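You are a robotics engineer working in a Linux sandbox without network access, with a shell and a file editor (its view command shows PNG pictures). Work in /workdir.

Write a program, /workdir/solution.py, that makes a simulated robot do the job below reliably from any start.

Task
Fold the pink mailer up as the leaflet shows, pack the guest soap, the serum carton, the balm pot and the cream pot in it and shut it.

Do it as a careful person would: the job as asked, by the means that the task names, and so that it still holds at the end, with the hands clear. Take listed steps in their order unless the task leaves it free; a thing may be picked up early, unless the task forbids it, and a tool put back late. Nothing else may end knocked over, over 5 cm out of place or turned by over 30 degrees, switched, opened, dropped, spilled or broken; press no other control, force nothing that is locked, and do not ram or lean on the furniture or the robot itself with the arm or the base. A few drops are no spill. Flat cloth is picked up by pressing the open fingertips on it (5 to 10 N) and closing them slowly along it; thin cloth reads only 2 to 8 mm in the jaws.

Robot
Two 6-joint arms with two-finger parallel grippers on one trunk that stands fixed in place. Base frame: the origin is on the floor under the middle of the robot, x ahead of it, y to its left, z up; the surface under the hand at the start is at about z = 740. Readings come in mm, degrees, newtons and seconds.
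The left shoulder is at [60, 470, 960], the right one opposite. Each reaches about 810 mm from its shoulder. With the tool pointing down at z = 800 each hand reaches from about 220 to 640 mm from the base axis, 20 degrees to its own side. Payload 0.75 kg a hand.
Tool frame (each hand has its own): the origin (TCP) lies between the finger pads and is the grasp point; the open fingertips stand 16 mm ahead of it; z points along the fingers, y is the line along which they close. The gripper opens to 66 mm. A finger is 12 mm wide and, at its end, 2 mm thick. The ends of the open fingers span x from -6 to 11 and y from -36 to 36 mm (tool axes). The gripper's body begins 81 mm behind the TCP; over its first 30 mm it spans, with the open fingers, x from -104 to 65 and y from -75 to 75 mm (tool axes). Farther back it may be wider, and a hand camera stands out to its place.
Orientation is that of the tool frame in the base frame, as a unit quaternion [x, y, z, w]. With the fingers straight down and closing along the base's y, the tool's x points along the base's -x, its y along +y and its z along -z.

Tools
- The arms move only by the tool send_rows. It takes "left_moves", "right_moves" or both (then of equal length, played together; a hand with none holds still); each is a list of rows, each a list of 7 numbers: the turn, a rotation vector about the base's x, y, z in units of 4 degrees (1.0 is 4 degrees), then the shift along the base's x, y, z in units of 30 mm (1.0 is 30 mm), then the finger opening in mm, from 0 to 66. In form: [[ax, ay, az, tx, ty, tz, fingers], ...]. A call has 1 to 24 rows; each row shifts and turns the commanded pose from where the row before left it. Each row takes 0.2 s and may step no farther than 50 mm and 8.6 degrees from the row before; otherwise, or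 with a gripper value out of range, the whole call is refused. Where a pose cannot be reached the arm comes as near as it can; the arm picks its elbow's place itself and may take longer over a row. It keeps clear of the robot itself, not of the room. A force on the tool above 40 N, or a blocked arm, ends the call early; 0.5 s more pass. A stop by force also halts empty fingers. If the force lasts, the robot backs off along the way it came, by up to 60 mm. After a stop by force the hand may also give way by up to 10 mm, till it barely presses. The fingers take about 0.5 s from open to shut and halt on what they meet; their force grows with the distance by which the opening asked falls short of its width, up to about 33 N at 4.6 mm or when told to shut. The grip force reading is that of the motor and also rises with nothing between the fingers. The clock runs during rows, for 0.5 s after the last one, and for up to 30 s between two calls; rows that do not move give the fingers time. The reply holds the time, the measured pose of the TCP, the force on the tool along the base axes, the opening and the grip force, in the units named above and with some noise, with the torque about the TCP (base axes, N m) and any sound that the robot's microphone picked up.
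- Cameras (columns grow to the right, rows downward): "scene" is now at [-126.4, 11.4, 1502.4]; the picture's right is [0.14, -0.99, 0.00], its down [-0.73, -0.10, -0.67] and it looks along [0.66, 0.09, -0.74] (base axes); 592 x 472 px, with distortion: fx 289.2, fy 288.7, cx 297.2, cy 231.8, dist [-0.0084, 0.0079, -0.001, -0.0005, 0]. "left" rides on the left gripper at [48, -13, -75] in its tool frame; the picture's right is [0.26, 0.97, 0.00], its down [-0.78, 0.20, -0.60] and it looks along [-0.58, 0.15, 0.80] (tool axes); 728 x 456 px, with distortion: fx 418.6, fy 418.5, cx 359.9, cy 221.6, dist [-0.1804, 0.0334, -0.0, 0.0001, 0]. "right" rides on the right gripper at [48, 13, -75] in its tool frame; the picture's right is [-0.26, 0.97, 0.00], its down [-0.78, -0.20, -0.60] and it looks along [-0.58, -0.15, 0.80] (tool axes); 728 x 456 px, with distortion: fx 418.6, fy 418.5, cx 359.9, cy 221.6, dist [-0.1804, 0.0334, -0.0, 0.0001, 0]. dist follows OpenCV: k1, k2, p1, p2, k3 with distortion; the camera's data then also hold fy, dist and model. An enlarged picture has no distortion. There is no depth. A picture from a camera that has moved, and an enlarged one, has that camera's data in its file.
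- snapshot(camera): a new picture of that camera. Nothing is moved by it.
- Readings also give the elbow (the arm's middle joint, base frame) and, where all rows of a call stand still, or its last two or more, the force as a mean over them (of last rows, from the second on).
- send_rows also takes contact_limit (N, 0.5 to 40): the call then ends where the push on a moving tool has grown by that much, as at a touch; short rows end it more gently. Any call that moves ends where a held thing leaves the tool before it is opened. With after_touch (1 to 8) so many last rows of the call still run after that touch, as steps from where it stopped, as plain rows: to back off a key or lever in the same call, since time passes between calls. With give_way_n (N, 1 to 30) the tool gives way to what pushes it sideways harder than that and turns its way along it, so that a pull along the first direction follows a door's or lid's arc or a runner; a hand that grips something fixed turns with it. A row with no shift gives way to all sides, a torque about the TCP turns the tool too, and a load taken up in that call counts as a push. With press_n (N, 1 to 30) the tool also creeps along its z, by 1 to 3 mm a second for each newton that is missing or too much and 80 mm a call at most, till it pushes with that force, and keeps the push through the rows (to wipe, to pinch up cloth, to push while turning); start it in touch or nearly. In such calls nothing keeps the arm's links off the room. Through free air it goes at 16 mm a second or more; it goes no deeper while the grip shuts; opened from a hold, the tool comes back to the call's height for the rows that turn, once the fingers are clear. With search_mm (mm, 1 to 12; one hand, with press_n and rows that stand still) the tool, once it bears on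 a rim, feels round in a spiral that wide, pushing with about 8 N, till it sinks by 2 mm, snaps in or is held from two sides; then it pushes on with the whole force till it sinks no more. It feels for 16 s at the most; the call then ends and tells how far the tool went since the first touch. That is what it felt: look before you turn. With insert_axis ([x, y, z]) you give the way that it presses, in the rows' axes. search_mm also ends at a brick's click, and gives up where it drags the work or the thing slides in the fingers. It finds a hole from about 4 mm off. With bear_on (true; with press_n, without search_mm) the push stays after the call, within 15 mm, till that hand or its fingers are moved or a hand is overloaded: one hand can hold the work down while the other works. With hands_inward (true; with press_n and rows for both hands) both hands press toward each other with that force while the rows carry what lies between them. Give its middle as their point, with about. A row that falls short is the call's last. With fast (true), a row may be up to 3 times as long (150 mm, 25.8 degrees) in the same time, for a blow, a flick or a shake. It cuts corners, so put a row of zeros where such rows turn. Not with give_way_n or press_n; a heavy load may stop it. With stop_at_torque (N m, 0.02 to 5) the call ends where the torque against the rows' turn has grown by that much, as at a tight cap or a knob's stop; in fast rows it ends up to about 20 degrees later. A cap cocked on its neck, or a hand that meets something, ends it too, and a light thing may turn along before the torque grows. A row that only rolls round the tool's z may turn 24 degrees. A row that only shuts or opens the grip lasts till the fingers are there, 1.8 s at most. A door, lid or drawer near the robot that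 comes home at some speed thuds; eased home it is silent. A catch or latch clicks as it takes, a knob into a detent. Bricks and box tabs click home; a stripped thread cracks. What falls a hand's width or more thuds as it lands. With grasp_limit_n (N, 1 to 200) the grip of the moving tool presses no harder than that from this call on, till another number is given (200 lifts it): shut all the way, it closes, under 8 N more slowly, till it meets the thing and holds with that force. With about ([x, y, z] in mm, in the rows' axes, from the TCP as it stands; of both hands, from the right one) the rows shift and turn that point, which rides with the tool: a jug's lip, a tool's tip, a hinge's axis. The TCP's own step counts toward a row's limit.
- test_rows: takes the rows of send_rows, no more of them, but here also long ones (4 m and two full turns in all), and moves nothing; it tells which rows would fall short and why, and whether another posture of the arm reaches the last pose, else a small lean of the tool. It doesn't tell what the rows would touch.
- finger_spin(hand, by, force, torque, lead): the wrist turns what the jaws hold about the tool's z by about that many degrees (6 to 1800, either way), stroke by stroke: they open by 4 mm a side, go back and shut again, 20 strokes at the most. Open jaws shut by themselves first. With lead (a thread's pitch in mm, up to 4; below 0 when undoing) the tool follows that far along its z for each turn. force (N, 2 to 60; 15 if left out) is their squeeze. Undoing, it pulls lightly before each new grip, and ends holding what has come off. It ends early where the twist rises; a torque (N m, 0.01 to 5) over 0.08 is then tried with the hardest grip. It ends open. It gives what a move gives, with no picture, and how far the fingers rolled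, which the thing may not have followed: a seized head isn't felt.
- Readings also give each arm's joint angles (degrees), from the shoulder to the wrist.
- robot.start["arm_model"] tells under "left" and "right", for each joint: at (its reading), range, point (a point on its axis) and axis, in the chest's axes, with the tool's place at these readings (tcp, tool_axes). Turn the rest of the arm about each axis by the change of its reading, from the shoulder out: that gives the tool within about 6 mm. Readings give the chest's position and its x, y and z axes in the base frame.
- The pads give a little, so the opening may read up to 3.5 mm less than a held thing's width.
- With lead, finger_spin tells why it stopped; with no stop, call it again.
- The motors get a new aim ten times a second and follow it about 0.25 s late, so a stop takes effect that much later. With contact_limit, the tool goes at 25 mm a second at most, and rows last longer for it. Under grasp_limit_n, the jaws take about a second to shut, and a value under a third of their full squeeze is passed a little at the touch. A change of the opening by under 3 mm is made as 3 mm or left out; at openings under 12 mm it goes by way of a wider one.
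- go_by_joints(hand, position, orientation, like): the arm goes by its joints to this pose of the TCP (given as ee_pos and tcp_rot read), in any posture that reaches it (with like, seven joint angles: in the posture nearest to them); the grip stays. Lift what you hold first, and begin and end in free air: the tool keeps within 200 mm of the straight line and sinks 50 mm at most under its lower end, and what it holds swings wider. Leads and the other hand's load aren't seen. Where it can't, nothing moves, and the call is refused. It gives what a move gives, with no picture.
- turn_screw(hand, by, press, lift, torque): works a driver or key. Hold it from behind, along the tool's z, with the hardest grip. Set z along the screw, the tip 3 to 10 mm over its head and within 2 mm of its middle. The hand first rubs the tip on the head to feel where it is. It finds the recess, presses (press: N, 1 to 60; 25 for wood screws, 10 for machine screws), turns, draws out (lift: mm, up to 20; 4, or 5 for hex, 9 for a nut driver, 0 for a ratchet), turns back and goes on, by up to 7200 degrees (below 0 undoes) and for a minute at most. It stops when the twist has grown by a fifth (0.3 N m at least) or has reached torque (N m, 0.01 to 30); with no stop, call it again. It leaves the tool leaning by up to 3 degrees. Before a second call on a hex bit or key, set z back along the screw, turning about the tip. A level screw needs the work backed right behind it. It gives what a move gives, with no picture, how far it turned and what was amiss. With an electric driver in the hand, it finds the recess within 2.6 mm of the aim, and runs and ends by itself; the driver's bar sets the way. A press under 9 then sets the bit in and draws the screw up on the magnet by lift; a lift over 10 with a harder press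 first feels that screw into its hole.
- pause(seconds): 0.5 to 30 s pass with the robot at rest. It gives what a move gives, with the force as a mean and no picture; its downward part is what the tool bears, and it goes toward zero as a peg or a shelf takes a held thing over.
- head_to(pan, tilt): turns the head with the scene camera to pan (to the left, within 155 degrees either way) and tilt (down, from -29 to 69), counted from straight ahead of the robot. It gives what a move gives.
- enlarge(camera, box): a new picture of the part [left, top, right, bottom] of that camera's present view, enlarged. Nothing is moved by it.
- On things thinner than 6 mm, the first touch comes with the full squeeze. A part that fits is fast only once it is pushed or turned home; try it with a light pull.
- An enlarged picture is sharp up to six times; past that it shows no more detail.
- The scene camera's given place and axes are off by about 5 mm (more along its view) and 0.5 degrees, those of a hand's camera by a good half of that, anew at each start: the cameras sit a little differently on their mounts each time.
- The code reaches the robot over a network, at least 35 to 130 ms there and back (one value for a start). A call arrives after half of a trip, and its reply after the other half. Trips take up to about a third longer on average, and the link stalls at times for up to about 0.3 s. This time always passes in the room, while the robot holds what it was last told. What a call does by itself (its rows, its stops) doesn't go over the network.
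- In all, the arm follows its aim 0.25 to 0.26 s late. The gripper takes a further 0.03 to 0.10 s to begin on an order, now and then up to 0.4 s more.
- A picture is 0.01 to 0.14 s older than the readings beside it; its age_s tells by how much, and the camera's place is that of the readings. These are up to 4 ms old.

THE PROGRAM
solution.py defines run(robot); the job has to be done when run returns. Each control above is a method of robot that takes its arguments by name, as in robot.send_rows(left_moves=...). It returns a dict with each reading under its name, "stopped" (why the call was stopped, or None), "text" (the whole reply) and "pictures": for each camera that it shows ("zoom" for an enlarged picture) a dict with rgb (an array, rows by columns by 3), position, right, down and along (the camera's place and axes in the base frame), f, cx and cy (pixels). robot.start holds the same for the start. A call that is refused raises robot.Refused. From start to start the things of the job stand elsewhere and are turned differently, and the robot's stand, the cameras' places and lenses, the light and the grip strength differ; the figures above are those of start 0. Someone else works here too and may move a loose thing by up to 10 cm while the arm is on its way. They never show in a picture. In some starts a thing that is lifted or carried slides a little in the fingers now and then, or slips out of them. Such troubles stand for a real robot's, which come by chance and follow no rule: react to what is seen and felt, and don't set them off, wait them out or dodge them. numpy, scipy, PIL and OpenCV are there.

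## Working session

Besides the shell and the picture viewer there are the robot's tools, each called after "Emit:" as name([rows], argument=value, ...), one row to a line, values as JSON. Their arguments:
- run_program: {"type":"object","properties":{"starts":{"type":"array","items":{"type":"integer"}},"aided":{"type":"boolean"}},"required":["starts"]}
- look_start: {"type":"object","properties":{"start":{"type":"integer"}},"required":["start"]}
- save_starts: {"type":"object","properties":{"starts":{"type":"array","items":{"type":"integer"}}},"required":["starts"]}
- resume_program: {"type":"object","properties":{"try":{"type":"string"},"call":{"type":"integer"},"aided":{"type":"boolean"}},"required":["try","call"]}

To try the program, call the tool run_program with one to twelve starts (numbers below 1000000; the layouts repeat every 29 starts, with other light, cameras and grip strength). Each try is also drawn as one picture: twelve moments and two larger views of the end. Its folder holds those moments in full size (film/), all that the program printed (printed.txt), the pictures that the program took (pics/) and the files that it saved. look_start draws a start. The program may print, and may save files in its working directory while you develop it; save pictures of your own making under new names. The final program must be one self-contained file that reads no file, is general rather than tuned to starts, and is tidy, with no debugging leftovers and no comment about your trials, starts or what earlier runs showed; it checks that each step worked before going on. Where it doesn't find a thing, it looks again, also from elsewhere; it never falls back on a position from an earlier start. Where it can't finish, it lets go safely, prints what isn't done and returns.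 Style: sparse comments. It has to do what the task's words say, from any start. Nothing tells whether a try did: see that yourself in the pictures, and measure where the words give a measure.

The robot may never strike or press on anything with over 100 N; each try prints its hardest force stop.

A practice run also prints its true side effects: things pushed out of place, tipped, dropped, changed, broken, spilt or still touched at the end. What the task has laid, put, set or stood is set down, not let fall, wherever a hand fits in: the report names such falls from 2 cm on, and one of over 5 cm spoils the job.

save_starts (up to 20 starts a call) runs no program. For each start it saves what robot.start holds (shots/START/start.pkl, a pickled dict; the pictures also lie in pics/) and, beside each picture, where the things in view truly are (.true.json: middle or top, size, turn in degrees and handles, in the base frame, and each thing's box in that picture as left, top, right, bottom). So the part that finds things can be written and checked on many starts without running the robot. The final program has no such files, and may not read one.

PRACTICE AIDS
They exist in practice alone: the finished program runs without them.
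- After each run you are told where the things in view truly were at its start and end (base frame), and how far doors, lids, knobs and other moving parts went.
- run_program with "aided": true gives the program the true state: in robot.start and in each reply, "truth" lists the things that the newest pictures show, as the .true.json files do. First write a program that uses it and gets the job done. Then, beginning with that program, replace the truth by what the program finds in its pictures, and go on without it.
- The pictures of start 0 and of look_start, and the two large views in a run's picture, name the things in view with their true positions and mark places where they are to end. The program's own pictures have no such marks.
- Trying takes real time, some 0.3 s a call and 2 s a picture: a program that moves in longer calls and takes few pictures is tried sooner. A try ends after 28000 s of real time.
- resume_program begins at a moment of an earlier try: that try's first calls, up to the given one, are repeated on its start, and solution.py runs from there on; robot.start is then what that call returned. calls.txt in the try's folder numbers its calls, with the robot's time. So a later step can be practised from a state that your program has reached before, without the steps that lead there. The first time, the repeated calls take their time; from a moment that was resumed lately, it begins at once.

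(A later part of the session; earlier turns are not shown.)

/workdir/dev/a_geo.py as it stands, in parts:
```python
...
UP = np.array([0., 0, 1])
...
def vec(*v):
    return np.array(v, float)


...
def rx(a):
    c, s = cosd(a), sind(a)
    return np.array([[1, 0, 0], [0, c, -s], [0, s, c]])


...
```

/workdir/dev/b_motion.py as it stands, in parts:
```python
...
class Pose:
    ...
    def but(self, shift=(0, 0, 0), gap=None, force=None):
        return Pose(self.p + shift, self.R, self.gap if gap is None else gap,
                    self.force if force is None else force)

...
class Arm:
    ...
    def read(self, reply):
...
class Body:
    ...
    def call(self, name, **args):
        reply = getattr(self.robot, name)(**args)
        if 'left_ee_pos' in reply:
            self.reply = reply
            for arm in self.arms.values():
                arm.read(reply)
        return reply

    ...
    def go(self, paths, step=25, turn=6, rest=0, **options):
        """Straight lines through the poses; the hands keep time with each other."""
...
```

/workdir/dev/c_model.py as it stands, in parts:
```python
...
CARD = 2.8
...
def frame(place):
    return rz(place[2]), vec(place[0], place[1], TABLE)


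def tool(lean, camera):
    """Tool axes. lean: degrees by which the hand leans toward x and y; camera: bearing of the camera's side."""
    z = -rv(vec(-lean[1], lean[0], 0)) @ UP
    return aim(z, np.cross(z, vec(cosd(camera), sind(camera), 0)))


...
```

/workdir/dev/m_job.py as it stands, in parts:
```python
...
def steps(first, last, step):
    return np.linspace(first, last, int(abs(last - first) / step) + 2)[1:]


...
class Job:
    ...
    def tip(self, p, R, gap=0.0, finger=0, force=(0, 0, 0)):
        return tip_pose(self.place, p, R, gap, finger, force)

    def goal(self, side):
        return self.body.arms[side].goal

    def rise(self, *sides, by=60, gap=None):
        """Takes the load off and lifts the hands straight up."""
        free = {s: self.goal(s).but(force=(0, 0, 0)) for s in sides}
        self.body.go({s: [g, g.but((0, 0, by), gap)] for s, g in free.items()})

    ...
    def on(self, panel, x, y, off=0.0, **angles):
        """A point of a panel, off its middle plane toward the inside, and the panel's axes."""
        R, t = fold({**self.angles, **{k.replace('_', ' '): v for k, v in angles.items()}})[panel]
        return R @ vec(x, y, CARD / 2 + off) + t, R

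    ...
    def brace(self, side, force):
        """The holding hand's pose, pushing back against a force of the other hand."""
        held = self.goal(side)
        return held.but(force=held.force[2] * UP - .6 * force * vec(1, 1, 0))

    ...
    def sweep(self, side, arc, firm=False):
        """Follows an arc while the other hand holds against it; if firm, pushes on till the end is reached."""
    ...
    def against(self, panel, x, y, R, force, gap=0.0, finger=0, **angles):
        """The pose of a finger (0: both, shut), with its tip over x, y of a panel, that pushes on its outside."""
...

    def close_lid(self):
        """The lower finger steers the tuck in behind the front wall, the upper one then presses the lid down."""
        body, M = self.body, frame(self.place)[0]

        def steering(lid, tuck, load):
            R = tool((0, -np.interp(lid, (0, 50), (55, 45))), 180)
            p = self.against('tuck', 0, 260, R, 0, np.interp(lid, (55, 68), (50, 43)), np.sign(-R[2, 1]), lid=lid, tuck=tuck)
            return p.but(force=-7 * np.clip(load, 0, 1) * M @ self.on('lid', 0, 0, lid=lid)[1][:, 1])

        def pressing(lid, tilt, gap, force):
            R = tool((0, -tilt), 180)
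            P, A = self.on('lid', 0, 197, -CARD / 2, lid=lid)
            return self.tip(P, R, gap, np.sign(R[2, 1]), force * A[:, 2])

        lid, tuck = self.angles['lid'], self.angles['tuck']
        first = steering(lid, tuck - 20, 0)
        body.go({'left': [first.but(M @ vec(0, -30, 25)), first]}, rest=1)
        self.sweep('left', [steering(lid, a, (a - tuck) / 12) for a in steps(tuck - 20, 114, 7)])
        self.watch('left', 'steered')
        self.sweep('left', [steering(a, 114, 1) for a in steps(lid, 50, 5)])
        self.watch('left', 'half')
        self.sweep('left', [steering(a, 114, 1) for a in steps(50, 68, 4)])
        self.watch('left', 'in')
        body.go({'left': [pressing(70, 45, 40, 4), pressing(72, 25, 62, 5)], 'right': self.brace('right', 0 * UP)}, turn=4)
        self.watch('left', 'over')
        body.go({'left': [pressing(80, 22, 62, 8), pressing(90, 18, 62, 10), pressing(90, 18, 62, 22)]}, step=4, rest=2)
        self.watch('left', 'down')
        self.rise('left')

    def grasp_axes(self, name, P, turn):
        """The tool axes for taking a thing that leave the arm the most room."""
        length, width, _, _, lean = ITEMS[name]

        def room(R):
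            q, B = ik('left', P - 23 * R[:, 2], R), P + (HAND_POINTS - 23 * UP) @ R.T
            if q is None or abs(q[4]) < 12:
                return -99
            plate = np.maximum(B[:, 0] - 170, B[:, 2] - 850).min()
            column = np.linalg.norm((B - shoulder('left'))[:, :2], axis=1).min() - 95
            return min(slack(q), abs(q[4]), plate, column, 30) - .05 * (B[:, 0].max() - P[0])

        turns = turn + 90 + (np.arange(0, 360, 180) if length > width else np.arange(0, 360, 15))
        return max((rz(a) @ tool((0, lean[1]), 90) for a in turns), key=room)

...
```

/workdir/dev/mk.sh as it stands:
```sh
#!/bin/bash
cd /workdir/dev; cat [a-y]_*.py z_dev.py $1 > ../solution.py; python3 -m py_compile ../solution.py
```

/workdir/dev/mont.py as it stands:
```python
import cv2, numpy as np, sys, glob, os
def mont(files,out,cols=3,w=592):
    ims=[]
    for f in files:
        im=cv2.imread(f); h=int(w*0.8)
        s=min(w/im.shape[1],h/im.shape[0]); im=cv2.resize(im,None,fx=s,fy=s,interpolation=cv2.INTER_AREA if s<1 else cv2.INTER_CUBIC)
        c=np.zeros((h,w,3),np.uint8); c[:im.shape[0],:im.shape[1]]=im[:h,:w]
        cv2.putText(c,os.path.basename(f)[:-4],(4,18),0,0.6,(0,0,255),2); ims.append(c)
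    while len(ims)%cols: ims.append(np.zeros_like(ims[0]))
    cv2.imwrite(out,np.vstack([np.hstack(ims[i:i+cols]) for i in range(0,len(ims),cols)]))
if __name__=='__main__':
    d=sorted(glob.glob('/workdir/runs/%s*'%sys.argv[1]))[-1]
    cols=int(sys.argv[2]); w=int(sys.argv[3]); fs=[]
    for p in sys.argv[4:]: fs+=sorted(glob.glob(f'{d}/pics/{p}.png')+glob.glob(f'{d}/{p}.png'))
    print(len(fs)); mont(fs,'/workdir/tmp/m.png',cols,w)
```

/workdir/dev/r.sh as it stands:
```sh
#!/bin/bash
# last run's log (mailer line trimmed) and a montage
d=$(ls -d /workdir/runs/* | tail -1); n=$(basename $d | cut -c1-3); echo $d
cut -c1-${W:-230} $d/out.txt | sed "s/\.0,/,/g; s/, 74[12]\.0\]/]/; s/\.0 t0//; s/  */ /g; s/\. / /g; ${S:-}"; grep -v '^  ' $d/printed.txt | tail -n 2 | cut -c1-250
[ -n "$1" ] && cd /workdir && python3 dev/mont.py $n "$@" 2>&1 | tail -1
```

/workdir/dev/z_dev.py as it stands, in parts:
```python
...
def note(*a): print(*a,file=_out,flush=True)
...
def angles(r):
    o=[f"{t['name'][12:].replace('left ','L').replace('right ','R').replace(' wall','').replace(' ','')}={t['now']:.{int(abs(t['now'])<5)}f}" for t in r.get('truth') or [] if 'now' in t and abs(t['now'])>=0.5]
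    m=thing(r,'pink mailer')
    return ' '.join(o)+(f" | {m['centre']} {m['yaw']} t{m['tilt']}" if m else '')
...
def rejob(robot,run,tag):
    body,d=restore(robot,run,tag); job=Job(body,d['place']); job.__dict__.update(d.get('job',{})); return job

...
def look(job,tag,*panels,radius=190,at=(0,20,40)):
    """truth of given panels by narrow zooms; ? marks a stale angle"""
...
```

Emit:
resume_program(try="063_start24", call=494, aided=true)

```text
start 24: the program crashed; ended at 857 s after 36 calls; force stops 0; side effects: gift box front is still touched; gift box flap is still touched; picture: runs/064_start24/film.png
truly, at the start (base frame, mm): pink mailer middle [257.0, -28.0, 741.0], turned -62.0 degrees; guest soap middle [352.0, 307.0, 758.0], turned 2.0 degrees; pink mailer inside top [261.0, -26.0, 743.0], turned -62.0 degrees; serum carton middle [441.0, 403.0, 759.0], turned -7.0 degrees; balm pot middle [445.0, 307.0, 757.0], turned 8.0 degrees; cream pot middle [351.0, 403.0, 759.0], turned -14.0 degrees; pink mailer back wall middle [333.0, 13.0, 741.0], turned to -0.0 degrees (shut 90.0, open 0.0); pink mailer left back ear middle [277.0, 113.0, 741.0], turned to 0.0 degrees (shut 90.0, open 0.0); pink mailer left outer wall middle [199.0, 80.0, 741.0], turned to -0.0 degrees (shut 90.0, open 0.0); pink mailer lid middle [406.0, 53.0, 741.0], turned to -0.0 degrees (shut 90.0, open 0.0); pink mailer front wall middle [183.0, -69.0, 741.0], turned to 0.0 degrees (shut 90.0, open 0.0); pink mailer left lid wing middle [358.0, 144.0, 741.0], turned to 0.0 degrees (shut 90.0, open 0.0); pink mailer right back ear middle [386.0, -89.0, 741.0], turned to 0.0 degrees (shut 90.0, open 0.0); pink mailer right outer wall middle [316.0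, -136.0, 741.0], turned to -0.0 degrees (shut 90.0, open 0.0); pink mailer right lid wing middle [456.0, -38.0, 741.0], turned to 0.0 degrees (shut 90.0, open 0.0); pink mailer right wall top middle [331.0, -164.0, 741.0], turned to 0.0 degrees (shut 90.0, open 0.0)
truly, at the end (base frame, mm): pink mailer middle [295.0, 2.0, 763.0], turned -97.0 degrees; guest soap middle [279.0, -41.0, 771.0], turned 174.0 degrees; pink mailer inside top [298.0, 2.0, 766.0], turned -97.0 degrees; serum carton middle [298.0, 0.0, 778.0], turned 172.0 degrees; balm pot middle [298.0, 48.0, 774.0], turned -42.0 degrees; cream pot middle [262.0, 51.0, 761.0], turned -97.0 degrees; pink mailer front wall middle [230.0, 10.0, 767.0], turned to 85.8 degrees (shut 90.0, open 0.0); pink mailer back wall middle [335.0, -3.0, 812.0], turned to 89.3 degrees (shut 90.0, open 0.0); pink mailer left wall top middle [283.0, 95.0, 817.0], turned to 90.9 degrees (shut 90.0, open 0.0); pink mailer left inner wall middle [294.0, 89.0, 790.0], turned to 88.4 degrees (shut 90.0, open 0.0); pink mailer right inner wall middle [273.0, -82.0, 791.0], turned to 89.6 degrees (shut 90.0, open 0.0); pink mailer right wall top middle [261.0, -85.0, 817.0], turned to 89.7 degrees (shut 90.0, open 0.0); pink mailer right front ear middle [241.0, -82.0, 777.0], turned to 89.5 degrees (shut 90.0, open 0.0); pink mailer left outer wall middle [295.0, 96.0, 790.0], turned to 89.5 degrees (shut 90.0, open 0.0); pink mailer right outer wall middle [272.0, -89.0, 790.0], turned to 89.5 degrees (shut 90.0, open 0.0); pink mailer lid middle [309.0, 0.0, 892.0], turned to -5.4 degrees (shut 90.0, open 0.0)
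truly, parts that move: pink mailer back wall turns from 90 (shut) to 0 (open) degrees: -0 at the start, -0 to 91.3 on the way, 89.3 at the end; pink mailer left back ear turns from 90 (shut) to 0 (open) degrees: 0 at the start, 0 to 0 on the way, 0 at the end; pink mailer left outer wall turns from 90 (shut) to 0 (open) degrees: -0 at the start, -0 to 90.3 on the way, 89.5 at the end; pink mailer lid turns from 90 (shut) to 0 (open) degrees: -0 at the start, -5.4 to 11.1 on the way, -5.4 at the end; pink mailer front wall turns from 90 (shut) to 0 (open) degrees: 0 at the start, 0 to 89.5 on the way, 85.8 at the end; pink mailer left lid wing turns from 90 (shut) to 0 (open) degrees: 0 at the start, 0 to 93.8 on the way, 93.7 at the end; pink mailer right back ear turns from 90 (shut) to 0 (open) degrees: 0 at the start, 0 to 0 on the way, 0 at the end; pink mailer right outer wall turns from 90 (shut) to 0 (open) degrees: -0 at the start, -0 to 90.4 on the way, 89.5 at the end
Traceback (most recent call last):
  File "solution.py", line 1192, in run
    job.close_lid(); look(job,'end','tuck','lid')
    ~~~~~~~~~~~~~^^
  File "solution.py", line 1024, in close_lid
    body.go({'left': [pressing(80, 22, 62, 8), pressing(90, 18, 62, 10), pressing(90, 18, 62, 22)]}, step=4, rest=2)
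    ~~~~~~~^^^^^^^^^^^^^^^^^^^^^^^^^^^^^^^^^^^^^^^^^^^^^^^^^^^^^^^^^^^^^^^^^^^^^^^^^^^^^^^^^^^^^^^^^^^^^^^^^^^^^^^^^
  File "solution.py", line 281, in go
    self.play({s: t + t[-1:] * rest for s, t in tracks.items()}, **options)
    ~~~~~~~~~^^^^^^^^^^^^^^^^^^^^^^^^^^^^^^^^^^^^^^^^^^^^^^^^^^^^^^^^^^^^^^
  File "solution.py", line 260, in play
    raise Failed(trouble)
<run_path>.Failed: left hand out of reach, approached as far as the arm can: row 15 (row 15: the arm would meet the robot's body; short by 5.0 mm and 1.0 degrees)
```

```bash
cd /workdir/dev; export S='s/[LR]outer=[0-9.]* //g; s/[LR]walltop=[0-9.]* //g; s/[LR]inner=[0-9.]* //g; s/[LR][a-z]*ear=[0-9.]* //g'; W=250 ./r.sh 4 380 'v/*'
```

```text
/workdir/runs/064_start24
504 backed back=91 lid=1.1 tuckflap=29 Rlidwing=95 Llidwing=94 front=90 | [383, -23] -97 l: miss[ 0.5 0.6 -0.5] F[ 2 2 -1.] g30 r: miss[-0.8 0.1 1.1] F[-3 4 -2.] g0
 
506 pushed back=91 lid=1.0 tuckflap=29 Rlidwing=95 Llidwing=94 front=90 | [364, -21] -101 l: miss[ 0.5 0.6 -0.5] F[ 3 2 -1.] g30 r: miss[-0.9 1 0.5] F[-2 3 -1.] g0
 
511 held back=91 tuckflap=30 Llidwing=94 Rlidwing=95 front=90 | [364, -21] -101 l: miss[1.1 0.7 0.5] F[-3 -2 0.] g2 r: miss[-1 1 0.6] F[-2 4 -2.] g0
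 tuck=29.8 lid=-0.3
513 turned back=90 tuckflap=88 Llidwing=94 lid=-2.9 Rlidwing=95 | [360, -19] -101.0 t1 l: miss[2 0.3 0.3] F[ 1 -2 2.] g2 r: miss[ 0.4 -2.5 -1.5] F[-2 3 -1.] g0
 tuck=88.0 lid=-2.9
517 creased back=90 lid=-1.1 tuckflap=42 Rlidwing=95 Llidwing=94 front=90 | [366, -17] -101 l: miss[ 0 -0.3 -0.7] F[ 2 2 -0.] g30 r: miss[-1.4 3 2.4] F[-0 -0 -1.] g0
 tuck=41.7 lid=-1.1
== checkpoint tuck call 517
520 steered tuckflap=118 back=90 lid=3.9 Rlidwing=95 Llidwing=94 front=90 | [366, -17] -101 l: miss[ 0.3 -2.3 -2.6] F[-0 -1 6.] g49 r: miss[-1.4 3 2.4] F[-1 0 -1.] g0
 tuck=117.8 lid=3.9
522 half back=91 tuckflap=135 lid=3.5 Llidwing=94 Rlidwing=95 front=90 | [357, -15] -103 l: miss[-4 8.1 2.5] F[ 1 -1 3.] g50 r: miss[-0.9 -7.2 -1.8] F[0 3 1.] g0
 tuck=135.4 lid=3.5
524 in back=91 front=90 lid=0.8 Llidwing=94 tuckflap=71 Rlidwing=95 | [350, -13] -104 l: miss[-10.8 14.2 0.6] F[0 0 2.] g43 r: miss[ -4.1 -15.4 -1.9] F[-0 1 0.] g0
 tuck=70.8 lid=0.8
526 over front=89 back=91 lid=-0.9 Llidwing=94 | [316, -2] -100 l: miss[-1.6 -4.4 -5.6] F[-2 -1 1.] g62 r: miss[ 0.3 0.6 -1 ] F[ 1 -0 -1.] g0
 tuck=70.8? lid=-0.9
Traceback (most recent call last):
<run_path>.Failed: left hand out of reach, approached as far as the arm can: row 15 (row 15: the arm would meet the robot's body; short by 5.0 mm and 1.0 degrees)
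9
```

View /workdir/tmp/m.png

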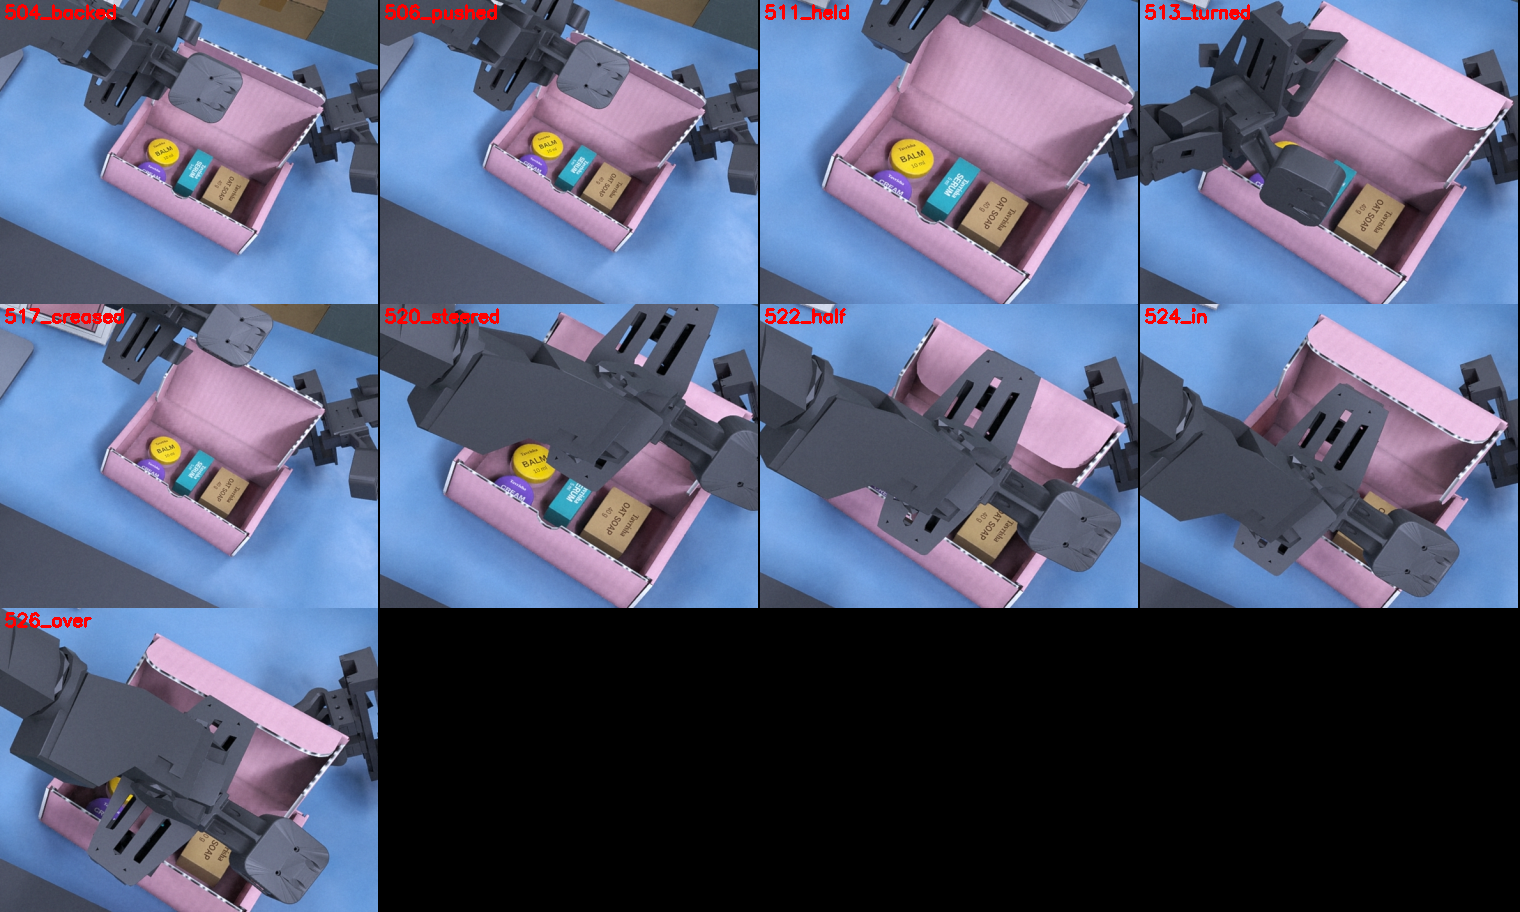

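```bash
cd /workdir/dev; python3 - <<'E'
s=open('m_job.py').read()
a=s.index("    def close_lid(self):"); b=s.index("    def grasp_axes(")
s=s[:a]+'''    def close_lid(self):
        """The lower finger steers the tuck in behind the front wall while the upper one brings the lid down."""
        body, M = self.body, frame(self.place)[0]

        def axes(tilt):
            return rx(tilt) @ tool((np.interp(tilt, (0, 40), (-24, -10)), 0), 180)

        def steering(tuck, tilt, load):
            R = axes(tilt)
            p = self.against('tuck', 0, 260, R, 0, 50, -np.sign(R[:, 1] @ rx(tilt)[:, 1]), tuck=tuck)
            return p.but(force=-6 * np.clip(load, 0, 1) * UP) if tilt > 40 else corner(lid, tilt, 0, 50)

        def corner(lid, tilt, load, gap=None):
            R, across = axes(tilt), rx(tilt)[:, 1]
            (T, A), (P, B) = self.on('tuck', 0, 258, -CARD / 2, lid=lid, tuck=116), self.on('lid', 0, 200, -CARD / 2, lid=lid)
            gap = gap or (P - T) @ B[:, 2] / (across @ B[:, 2])
            return self.tip(T, R, gap, -np.sign(R[:, 1] @ across), 6 * A[:, 2] + 4.5 * np.clip(load, 0, 1) * B[:, 2])

        def pressing(lid, y, tilt, gap, force):
            R = axes(tilt)
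            P, A = self.on('lid', 0, y, -CARD / 2, lid=lid)
            return self.tip(P, R, gap, np.sign(R[1, 1]), force * A[:, 2])

        lid, tuck = self.angles['lid'], self.angles['tuck']
        first = steering(tuck - 20, 55, 0)
        body.go({'left': [first.but(M @ vec(0, -30, 25)), first]}, rest=1)
        self.sweep('left', [steering(a, 55, (a - tuck) / 12) for a in steps(tuck - 20, 114, 7)]
                   + [corner(lid, t, 0, 50) for t in steps(55, -12, 5)])
        self.watch('left', 'steered')
        self.sweep('left', [corner(a, np.interp(a, (0, 22, 70), (-12, -6, 35)), (a - lid) / 12) for a in steps(lid, 45, 4)])
        self.watch('left', 'half')
        self.sweep('left', [corner(a, np.interp(a, (0, 22, 70), (-12, -6, 35)), 1) for a in steps(45, 69, 4)])
        self.watch('left', 'in')
        body.go({'left': [pressing(70, 189, 35, 40, 4), pressing(72, 192, 18, 62, 5)], 'right': self.brace('right', 0 * UP)}, turn=4)
        self.watch('left', 'over')
        body.go({'left': [pressing(80, 205, 14, 62, 8), pressing(90, 213, 10, 62, 10), pressing(90, 213, 10, 62, 22)]}, step=4, rest=2)
        self.watch('left', 'down')
        self.rise('left')

'''+s[b:]
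s=s.replace(''' if tilt > 40 else corner(lid, tilt, 0, 50)''','')
open('m_job.py','w').write(s)
E
cat > e28.py <<'E'
def run(robot):
    job=rejob(robot,'064','tuck'); body=job.body; A=job.angles
    job.watch=lambda s,t:look(job,t,'tuck','lid',radius=130,at=(0,0,80))
    job.close_lid(); body.go({'left':job.goal('left').but((0,120,40))}); look(job,'end','tuck','lid'); body.call('pause',seconds=10); look(job,'later','tuck','lid')
    for t in body.call('snapshot',camera='scene')['truth']:
        if 'tuck' in t['name'] or t['name'].endswith('lid'): note(t)
E
./mk.sh e28.py; OMP_NUM_THREADS=1 python3 dry.py -w -f 2>&1 | sed 's/\[89[^]]*\]//g' | head -8
```

```text
steered | lW=4 lslack=11#2 l.finger/tuck=0#[,,0,,51,219] rslack=12#2 rtable=15 r.finger/back=0#[15,56,39] r.finger/lid=1#[15,56,39]
half | lW=17 lslack=18#2 l.finger/lid=1#[,,0,,38,150] l.finger/tuck=1#[,,0,,27,145] l.rail/tuck=1#[,,0,,-3,124] l.cube/tuck=7#[,,0,,16,139] rslack=12#2 rtable=15 r.finger/back=0#[15,56,39] r.finger/lid=1#[15,56,39]
in | l.rail/tuck=2#[,,0,-16,106] rslack=12#2 rtable=15 r.finger/back=0#[15,56,39] r.finger/lid=1#[15,56,39]
over | l.finger/front=7#[,,0,-33,,75] rslack=12#2 rtable=15 r.finger/back=0#[15,56,39] r.finger/lid=1#[15,56,39]
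down | 
end | 
later | 
Traceback (most recent call last):
```

```bash
cd /workdir/dev; sed -i 's/np.interp(tilt, (0, 40), (-24, -10))/np.interp(tilt, (-12, 40), (-32, -10))/' m_job.py; ./mk.sh e28.py; OMP_NUM_THREADS=1 python3 dry.py -w -f 2>&1 | sed 's/\[89[^]]*\]//g' | head -2
```

```text
steered | lW=23 lslack=19#2 l.finger/tuck=0#[,,0,,51,219] rslack=12#2 rtable=15 r.finger/back=0#[15,56,39] r.finger/lid=1#[15,56,39]
half | lslack=23#2 l.finger/lid=1#[,,0,,38,150] l.finger/tuck=0#[,,0,,-3,124] l.rail/tuck=1#[,,0,,16,139] l.cube/tuck=4#[,,0,,21,142] rslack=12#2 rtable=15 r.finger/back=0#[15,56,39] r.finger/lid=1#[15,56,39]
```

Emit:
resume_program(try="064_start24", call=517, aided=true)

```text
start 24: the program ran to its end; ended at 877 s after 25 calls; force stops 0; side effects: none; picture: runs/065_start24/film.png
truly, at the start (base frame, mm): pink mailer middle [257.0, -28.0, 741.0], turned -62.0 degrees; guest soap middle [352.0, 307.0, 758.0], turned 2.0 degrees; pink mailer inside top [261.0, -26.0, 743.0], turned -62.0 degrees; serum carton middle [441.0, 403.0, 759.0], turned -7.0 degrees; balm pot middle [445.0, 307.0, 757.0], turned 8.0 degrees; cream pot middle [351.0, 403.0, 759.0], turned -14.0 degrees; pink mailer back wall middle [333.0, 13.0, 741.0], turned to -0.0 degrees (shut 90.0, open 0.0); pink mailer left back ear middle [277.0, 113.0, 741.0], turned to 0.0 degrees (shut 90.0, open 0.0); pink mailer left outer wall middle [199.0, 80.0, 741.0], turned to -0.0 degrees (shut 90.0, open 0.0); pink mailer lid middle [406.0, 53.0, 741.0], turned to -0.0 degrees (shut 90.0, open 0.0); pink mailer front wall middle [183.0, -69.0, 741.0], turned to 0.0 degrees (shut 90.0, open 0.0); pink mailer left lid wing middle [358.0, 144.0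, 741.0], turned to 0.0 degrees (shut 90.0, open 0.0); pink mailer right back ear middle [386.0, -89.0, 741.0], turned to 0.0 degrees (shut 90.0, open 0.0); pink mailer right outer wall middle [316.0, -136.0, 741.0], turned to -0.0 degrees (shut 90.0, open 0.0); pink mailer right lid wing middle [456.0, -38.0, 741.0], turned to 0.0 degrees (shut 90.0, open 0.0); pink mailer right wall top middle [331.0, -164.0, 741.0], turned to 0.0 degrees (shut 90.0, open 0.0)
truly, at the end (base frame, mm): pink mailer middle [320.0, -1.0, 741.0], turned -101.0 degrees; pink mailer back wall middle [375.0, -12.0, 771.0], turned to 91.2 degrees (shut 90.0, open 0.0); pink mailer lid middle [320.0, -1.0, 797.0], turned to 91.2 degrees (shut 90.0, open 0.0); pink mailer right inner wall middle [303.0, -85.0, 771.0], turned to 89.6 degrees (shut 90.0, open 0.0); pink mailer right wall top middle [302.0, -89.0, 800.0], turned to 89.7 degrees (shut 90.0, open 0.0); pink mailer right outer wall middle [301.0, -92.0, 771.0], turned to 89.5 degrees (shut 90.0, open 0.0); pink mailer left wall top middle [338.0, 88.0, 799.0], turned to 90.9 degrees (shut 90.0, open 0.0); pink mailer left front ear middle [307.0, 94.0, 770.0], turned to 89.5 degrees (shut 90.0, open 0.0); pink mailer left back ear middle [368.0, 82.0, 769.0], turned to 89.5 degrees (shut 90.0, open 0.0); pink mailer left lid wing middle [336.0, 78.0, 776.0], turned to 93.7 degrees (shut 90.0, open 0.0); pink mailer left outer wall middle [339.0, 91.0, 771.0], turned to 89.5 degrees (shut 90.0, open 0.0); pink mailer left inner wall middle [337.0, 84.0, 771.0], turned to 88.3 degrees (shut 90.0, open 0.0); pink mailer tuck flap middle [267.0, 10.0, 769.0], turned to 88.4 degrees (shut 90.0, open 0.0); pink mailer front wall middle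 [264.0, 11.0, 770.0], turned to 89.2 degrees (shut 90.0, open 0.0); sample board middle [398.0, 354.0, 744.0], turned -2.0 degrees; mailer leaflet middle [623.0, 376.0, 873.0], turned -88.0 degrees
truly, parts that move: pink mailer back wall turns from 90 (shut) to 0 (open) degrees: -0 at the start, -0 to 91.3 on the way, 91.2 at the end; pink mailer left back ear turns from 90 (shut) to 0 (open) degrees: 0 at the start, 0 to 89.5 on the way, 89.5 at the end; pink mailer left outer wall turns from 90 (shut) to 0 (open) degrees: -0 at the start, -0 to 89.5 on the way, 89.5 at the end; pink mailer lid turns from 90 (shut) to 0 (open) degrees: -0 at the start, -2.9 to 91.2 on the way, 91.2 at the end; pink mailer front wall turns from 90 (shut) to 0 (open) degrees: 0 at the start, 0 to 89.5 on the way, 89.2 at the end; pink mailer left lid wing turns from 90 (shut) to 0 (open) degrees: 0 at the start, 0 to 93.8 on the way, 93.7 at the end; pink mailer right back ear turns from 90 (shut) to 0 (open) degrees: 0 at the start, 0 to 89.5 on the way, 89.5 at the end; pink mailer right outer wall turns from 90 (shut) to 0 (open) degrees: -0 at the start, -0 to 89.5 on the way, 89.5 at the end
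```

```bash
cd /workdir/dev; export S='s/[LR]outer=[0-9.]* //g; s/[LR]walltop=[0-9.]* //g; s/[LR]inner=[0-9.]* //g; s/[LR][a-z]*ear=[0-9.]* //g'; W=350 ./r.sh 4 380 'v/*'
```

```text
/workdir/runs/065_start24
522 steered tuckflap=128 back=90 Llidwing=94 Rlidwing=95 | [363, -15] -102 l: miss[-3.9 3.7 1 ] F[-2 -5 5.] g50 r: miss[ 1.5 -0.7 -1 ] F[-0 4 -1.] g0
 tuck=128.4 lid=0.1
524 half tuckflap=130 back=91 lid=36 Llidwing=94 Rlidwing=95 | [361, -14] -103 l: miss[-1.1 4.8 2.7] F[0 2 5.] g37 r: miss[ 0.4 -4 -1.1] F[-0 1 -1.] g0
 tuck=130.2 lid=35.6
526 in tuckflap=129 back=91 lid=63 front=90 Llidwing=94 Rlidwing=95 | [359, -13] -103 l: miss[-1.1 3.7 3.6] F[ 1 -2 4.] g40 r: miss[ 0.5 -6.2 -2.6] F[2 0 1.] g0
 tuck=128.6 lid=63.3
528 over tuckflap=101 back=91 lid=74 front=89 Llidwing=94 Rlidwing=95 | [347, -9] -104 l: miss[-1.8 -2.6 -4.3] F[1 1 1.] g62 r: miss[ 1.3 -1.6 -2.1] F[ 1 -0 -0.] g0
 tuck=101.4 lid=73.8
530 down front=89 tuckflap=88 lid=91 back=91 Llidwing=94 Rlidwing=95 | [320, 1] -101 l: miss[-1.7 2.1 0.8] F[ 2 -0 20.] g62 r: miss[ 1.4 -1.6 -2.1] F[-0 0 -2.] g0
 tuck=88.4 lid=91.1
533 end back=91 lid=91 Rlidwing=95 Llidwing=94 | [320, -1] -101 l: miss[ 0.9 0.7 -0.2] F[ 2 2 -0.] g62 r: miss[ 1.3 -1.7 -2.1] F[ 0 -0 -1.] g0
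 tuck=88.4? lid=91.2
538 later back=91 lid=91 Rlidwing=95 Llidwing=94 | [320, -1] -101 l: miss[ 0.7 0.2 -0.2] F[ 2 2 -1.] g62 r: miss[ 1.3 -1.7 -2 ] F[ 1 0 -1.] g0
 tuck=88.4? lid=91.2
{'name': 'pink mailer lid', 'centre': [320, -1, 797.0], 'moves': 'turns', 'axis': [-0.2, -0.98, 0.0], 'pivot': [374, -12, 799.0], 'now': 91.2, 'shut_open': [90, 0.0]}
{'name': 'pink mailer tuck flap', 'centre': [267, 10, 769.0], 'handles': [[267, 10, 752.0]], 'moves': 'turns', 'axis': [-0.2, -0.98, 0.0], 'pivot': [267, 10, 795.0], 'now': 88.4, 'shut_open': [90, 0.0]}
7
```

View /workdir/tmp/m.png

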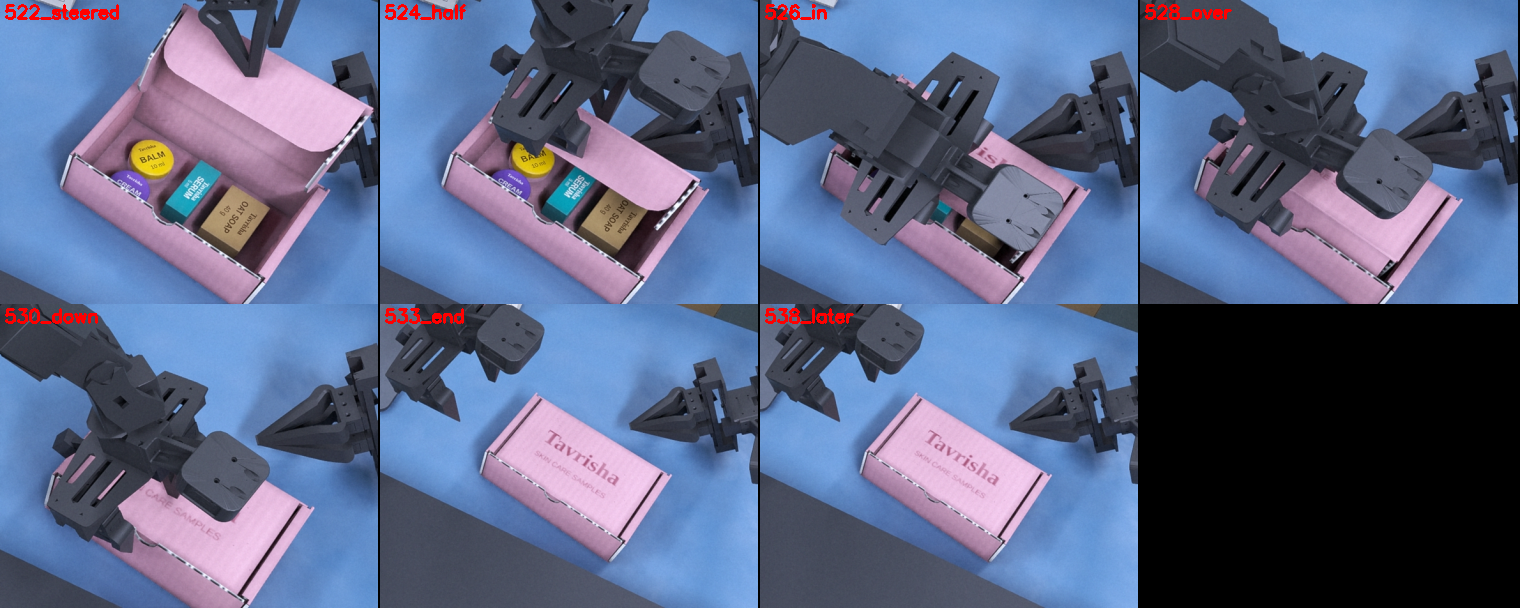

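```bash
cd /workdir/dev; for f in e8 e9 e10 e11 e12 e13 e14 e15 e16 e17 e18 e22 e23; do echo "## $f"; cat $f.py; done; ls ../runs/065_start24 ../runs/065_start24/pics | head -40; cp -r /workdir/dev /workdir/tmp/dev_065
```

```text
## e8
def run(robot):
    body,d=restore(robot,'018','up'); place=d['place']
    M=rz(place[2]); O=vec(place[0],place[1],TABLE)
    def at(p,R,gap=0,force=(0,0,0),f=0):
        return Pose(O+M@(vec(*p)-R@vec(0,f*(gap/2+.5),16.5)),M@R,gap,M@vec(*force))
    R=aim([-sind(0),0,-cosd(0)],[-1,0,0])
    if abs(ik('right',at([150,80,60],R).p,M@R)[5])>110: R=R@rz(180)
    def P(t):
        r=body.call('snapshot',camera='right'); note(t,body.reply['time'],angles(r))
    def arc(a,r=38,s=1): 
        return at(vec(88,80,1.4)+r*vec(cosd(a),0,sind(a))+s*4*vec(sind(a),0,-cosd(a)),R,0)
    def sweep(a,b,s=1): body.go({'right':[arc(x,s=s) for x in np.linspace(a,b,6)]},step=10)
    def off(): 
        g=body.arms['right'].goal; body.go({'right':[g.but(M@vec(25,0,0)),at([150,80,70],R,40)]})
    def on(a): body.go({'right':[at([165,80,50],R),at([165,80,max(10,36*sind(a)-12)],R),arc(a+6,50)]})
    rest=29
    for top,hold in ((100,0),(100,5),(100,20),(100,30),(140,0),(140,30)):
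        on(rest); sweep(rest+10,top); P(f'fold {top} {hold}')
        if hold: body.call('pause',seconds=hold)
        rest=top*.55-8; sweep(top-10,rest+5); off(); P('   rest')
    body.call('pause',seconds=30); P('later')
    for low in (60,35,12):
        body.go({'right':[at([55,80,70],R),at([55,80,35],R)]}); sweep(110,low,-1); P(f'open {low}')
        sweep(low+10,110,-1); body.go({'right':[at([55,80,70],R),at([150,80,70],R,40)]}); P('   rest')
    body.call('pause',seconds=30); P('later')
## e9
def run(robot):
    body=Body(robot); rng=np.random.default_rng(1); log=[]
    C={'left':vec(400,130,900),'right':vec(400,-250,900)}
    for s in SIDE: body.home(s,PARK[s])
    for s,a in body.arms.items(): a.play[:]=0; a.sag[:]=0
    old=Arm.row
    def row(self,goal):
        r=old(self,goal); log.append(('row',self.side,ik(self.side,*self.command,like=self.q))); return r
    Arm.row=row
    def rec(tag):
        for s,a in body.arms.items(): log.append(('read',s,a.q.copy(),tag,body.reply['time'],a.felt.copy(),body.reply[s+'_torque']))
    for big in range(8):
        goals={}
        for s in SIDE:
            while True:
                R=rz(rng.uniform(-180,180))@ry(rng.uniform(0,30))@rz(rng.uniform(-180,180))@DOWN
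                p=C[s]+rng.uniform(-1,1,3)*vec(70,40,20); q=ik(s,p,R)
                if q is not None and slack(q)>25 and abs(q[5])<120 and q[4]>25 and R[1,2]*SIDE[s]<.1: break
            goals[s]=Pose(p,R,30)
        Arm.learn=lambda self:None
        body.swing(goals); rec('swing')
        for k in range(14):
            mag=rng.choice([3,8,20,40]); step=rng.choice([2,5,25]) if mag<40 else rng.choice([5,12,25])
            new={}
            for s,a in body.arms.items():
                d=unit(rng.normal(size=3)-(a.goal.p-goals[s].p)/25)*mag
                w=unit(rng.normal(size=3)-logr(a.goal.R@goals[s].R.T)/4)*rng.choice([0,0,mag/8])
                new[s]=Pose(a.goal.p+d,rv(w)@a.goal.R,30)
            body.go(new,step=step); rec((mag,step))
            if k%5==0: body.call('pause',seconds=1.5); rec('pause')
    pickle.dump(log,open('log.pkl','wb'))
## e10
def run(robot):
    prepare(robot)
## e11
def run(robot):
    job=rejob(robot,'026','work'); body=job.body; L=lambda t:job.locate(t,150,(0,-40,30)); a=body.arms['left']
    job.hold('right',-12,8,(30,14),200); L('held')
    at=job.hooker((-22,-56.5),(0,-1),180); f=-np.sign(tool((0,0),180)[1,1])
    H=lambda t:hpeek(body,job.place,'left',t,(0,f*31,14),16)
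    body.swing({'left':at(0,62,4,up=60)}); off=job.hook('left',at,57.8,4,8); H('hooked'); ck(job,'hook')
    body.play({'left':[at(x,57,4+x/4,7).but(off) for x in (0,4,10,20,32,45)]}); H('45')
    body.go({'left':[at(55,48,18),at(65,45,20)]}); H('65'); 
    body.go({'left':[at(45,45,20),at(25,48,20),at(25,65,20)]}); L('flicked'); ck(job,'flick')
## e12
def run(robot):
    job=rejob(robot,'034','hook'); body=job.body; a=body.arms['left']
    at=job.hooker((-22,-56.5),(0,-1),180); f=-np.sign(tool((0,0),180)[1,1])
    def H(t): hpeek(body,job.place,'left',t,(0,f*a.gap/2,16.5),10); torques(body,'left')
    note(gravity('left',a.q)); torques(body,'left')
    P=12; last,held=at(0,57,4,P,3),job.goal('right')
    body.go({'left':last,'right':held.but(force=held.force[2]*UP-.6*last.force*vec(1,1,0))},rest=1); H('P')
    off=a.miss()*vec(1,1,0)
    for x in ((2,4,8),(12,),(16,),(20,),(26,),(33,),(40,)):
        body.play({'left':[at(k,57,4+k/4,P,lift=min(k/4,3.5)).but(off) for k in x]}); H('a%.1f'%x[-1])
## e13
DRY={'ff':{'front':9},'front':{'front':87,'left front ear':-34,'right front ear':-34},'b1':{'back':64,'lid':4},'b2':{'back':87,'lid':0}}
def run(robot):
    job=rejob(robot,'041','front'); body=job.body; L=job.locate; A=job.angles
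    job.hold('left',-142,-15,(-36,-10),190); look(job,'held','back','lid')
    job.fold_back(157); look(job,'b2','back','lid','front','left back ear'); ck(job,'b2')
## e14
DRY={'lback':{'left back ear':90},'lfront':{'left front ear':90},'rback':{'right back ear':90},'rfront':{'right front ear':90}}
def run(robot):
    job=rejob(robot,'043','b2'); body=job.body; L=job.locate; A=job.angles
    job.rise('left'); body.go({'right':job.goal('right').but(frame(job.place)[0]@vec(260,0,30))}); L('out')
    job.travel({'right':job.tip((215,0,100),tool((8,-4),35))})
    job.slide({'left':(-128,-5,tool((-10,-16),135)),'right':(135,-8,tool((8,-6),35))},SQUARE); look(job,'turned','front','back'); body.go({s:job.goal(s).but((0,60*k,0)) for s,k in SIDE.items()}); ck(job,'square')
    for side,hold in (('right',(-30,-3,(-28,-13),90)),('left',(45,-3,(14,-12),80))):
        job.hold(OTHER[side],*hold); L('held')
        for wall in('back','front'): job.fold_ear(side,wall,163); look(job,side[0]+wall,side+' '+wall+' ear',wall)
        if side=='right': job.rise('left',by=90); body.go({'left':job.goal('left').but((0,130,0))})
        ck(job,side+'ears')
## e15
DRY={'front':{'front':87},'back':{'back':82}}
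def run(robot):
    job=rejob(robot,'044','leftears'); body=job.body; L=job.locate; A=job.angles
    job.rise('right',by=90); body.go({'right':job.goal('right').but((0,-150,0))})
    job.hold('left',-30,-3,(-28,-13),90); look(job,'held','front','back')
    for wall in('front','back'):
        job.stand('right',wall); look(job,wall,'front','back','right back ear','right front ear')
    body.call('pause',seconds=10); look(job,'later','front','back','right back ear','right front ear')
    ck(job,'stood')
## e16
def run(robot):
    job=rejob(robot,'049','raised'); body=job.body; L=job.locate; A=job.angles; S=('left outer','left top','left inner')
    A['left outer']=44
    job.roll_side('left'); look(job,'rolled',*S); ck(job,'rolled')
## e17
def run(robot):
    job=rejob(robot,'046','rheld'); body=job.body; a=body.arms['left']; side='left'; r=121.1
    at=job.lifter('left outer',0,90,(0,-10)); f=np.sign(tool((0,-10),90)[:,1]@vec(-1,0,0))
    def H(t): hpeek(body,job.place,'left',t,(0,f*a.gap/2,16.5),16); torques(body,'left')
    job.travel({side: at(0, r + 4, 4)})
    body.go({side: at(0, r + 4, 4, deep=-7)}, rest=1); body.settle(side); H('above')
    body.go({side: [at(0, r + 4, 4), at(0, r + 4, 4, down=2), at(0, r - 1, 4, 2, down=3)]}, step=3); H('touch')
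    P=6; last = at(0, r - 1, 4, P, down=3)
    body.go({side: last, 'right': job.brace('right', last.force)}, rest=1); H('P')
    off=a.miss()*vec(1,1,0)
    for x in ((1,),(2,),(3,),(5,),(7,),(10,),(14,),(19,),(24,)):
        body.play({'left':[at(k,r-1,4+k/4,P,lift=min(k/15,1)*2.3).but(off) for k in x]}); H('a%.1f'%x[-1])
## e18
def run(robot):
    job=rejob(robot,'049','raised'); body=job.body; A=job.angles
    a=body.arms['left']; a.read(robot.start); a.resync()
    CALLS[0]=283; job.place=vec(365,-144,-93)+job.delta; a.command=(a.command[0]+rz(-93)@vec(4.2,4.3,13.9),a.command[1])
    g=a.goal.but(gap=0)
    for lim,f in ((20,0),(20,18),(20,25),(20,31),(15,31),(10,28)):
        try: body.go({'left':g.but(force=-f*UP)},rest=2,grasp_limit_n=lim)
        except Failed as e: note('failed',e)
        job.watch('left','f%d'%f); note(lim,body.reply['left_grip_force'])
        if a.miss()[2]<-12: break
    body.go({'left':a.goal.but(force=0*UP,gap=35)},rest=3)
    job.watch('left','open')
## e22
DRY={'l':{'left outer':44,'left inner':11},'ld':{'left outer':90,'left top':90,'left inner':90},'rf':{'right inner':11},'rr':{'right outer':44}}
def run(robot):
    job=rejob(robot,'049','raised'); body=job.body; A=job.angles; A['left outer']=44
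    job.drag('right',vec(360,-100,0)-vec(*job.place[:2],0))
    look(job,'l','left outer')
    job.roll_side('left'); job.lock_side('left'); look(job,'ld'); ck(job,'leftdone')
    job.slide({'left':HOLD['left'],'right':(135,-8,tool((8,-6),35))},ACROSS,stay='left'); look(job,'slid'); ck(job,'across')
    job.flick('right',job.lifter('right inner',0,90),56.2,12,3,(2,4,8,12,17,23,30,38,46,54)); look(job,'rf','right inner','right top','right outer')
    job.raise_side('right'); look(job,'rr','right inner','right top','right outer','right front ear','right back ear'); ck(job,'rraised')
    job.roll_side('right'); job.lock_side('right'); look(job,'end'); ck(job,'sides')
## e23
def run(robot):
    job=rejob(robot,'058','across'); body=job.body; A=job.angles
    job.flick('right',job.lifter('right inner',0,90),56.2,12,3,(2,4,8,12,17,23,30,38,46,54)); A['right inner']=11; look(job,'rf','right inner')
    job.raise_side('right'); A['right outer']=44; look(job,'rr','right outer'); ck(job,'rraised')
    job.roll_side('right'); job.lock_side('right'); look(job,'end'); ck(job,'sides')
    job.withdraw('right')
    job.slide({'left':HOLD['left']},vec(345,-30,job.place[2])); look(job,'slid'); job.withdraw('left'); look(job,'free'); ck(job,'boxed')
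../runs/065_start24:
calls.txt
film
film.png
out.txt
pics
printed.txt
solution.py
v

../runs/065_start24/pics:
590_zoom.json
590_zoom.png
594_scene.json
594_scene.png
595_zoom.json
595_zoom.png
597_zoom.json
597_zoom.png
599_zoom.json
599_zoom.png
601_zoom.json
601_zoom.png
603_zoom.json
603_zoom.png
606_zoom.json
606_zoom.png
607_zoom.json
607_zoom.png
608_left.json
608_left.png
609_right.json
609_right.png
611_zoom.json
611_zoom.png
612_zoom.json
612_zoom.png
613_left.json
613_left.png
614_right.json
```

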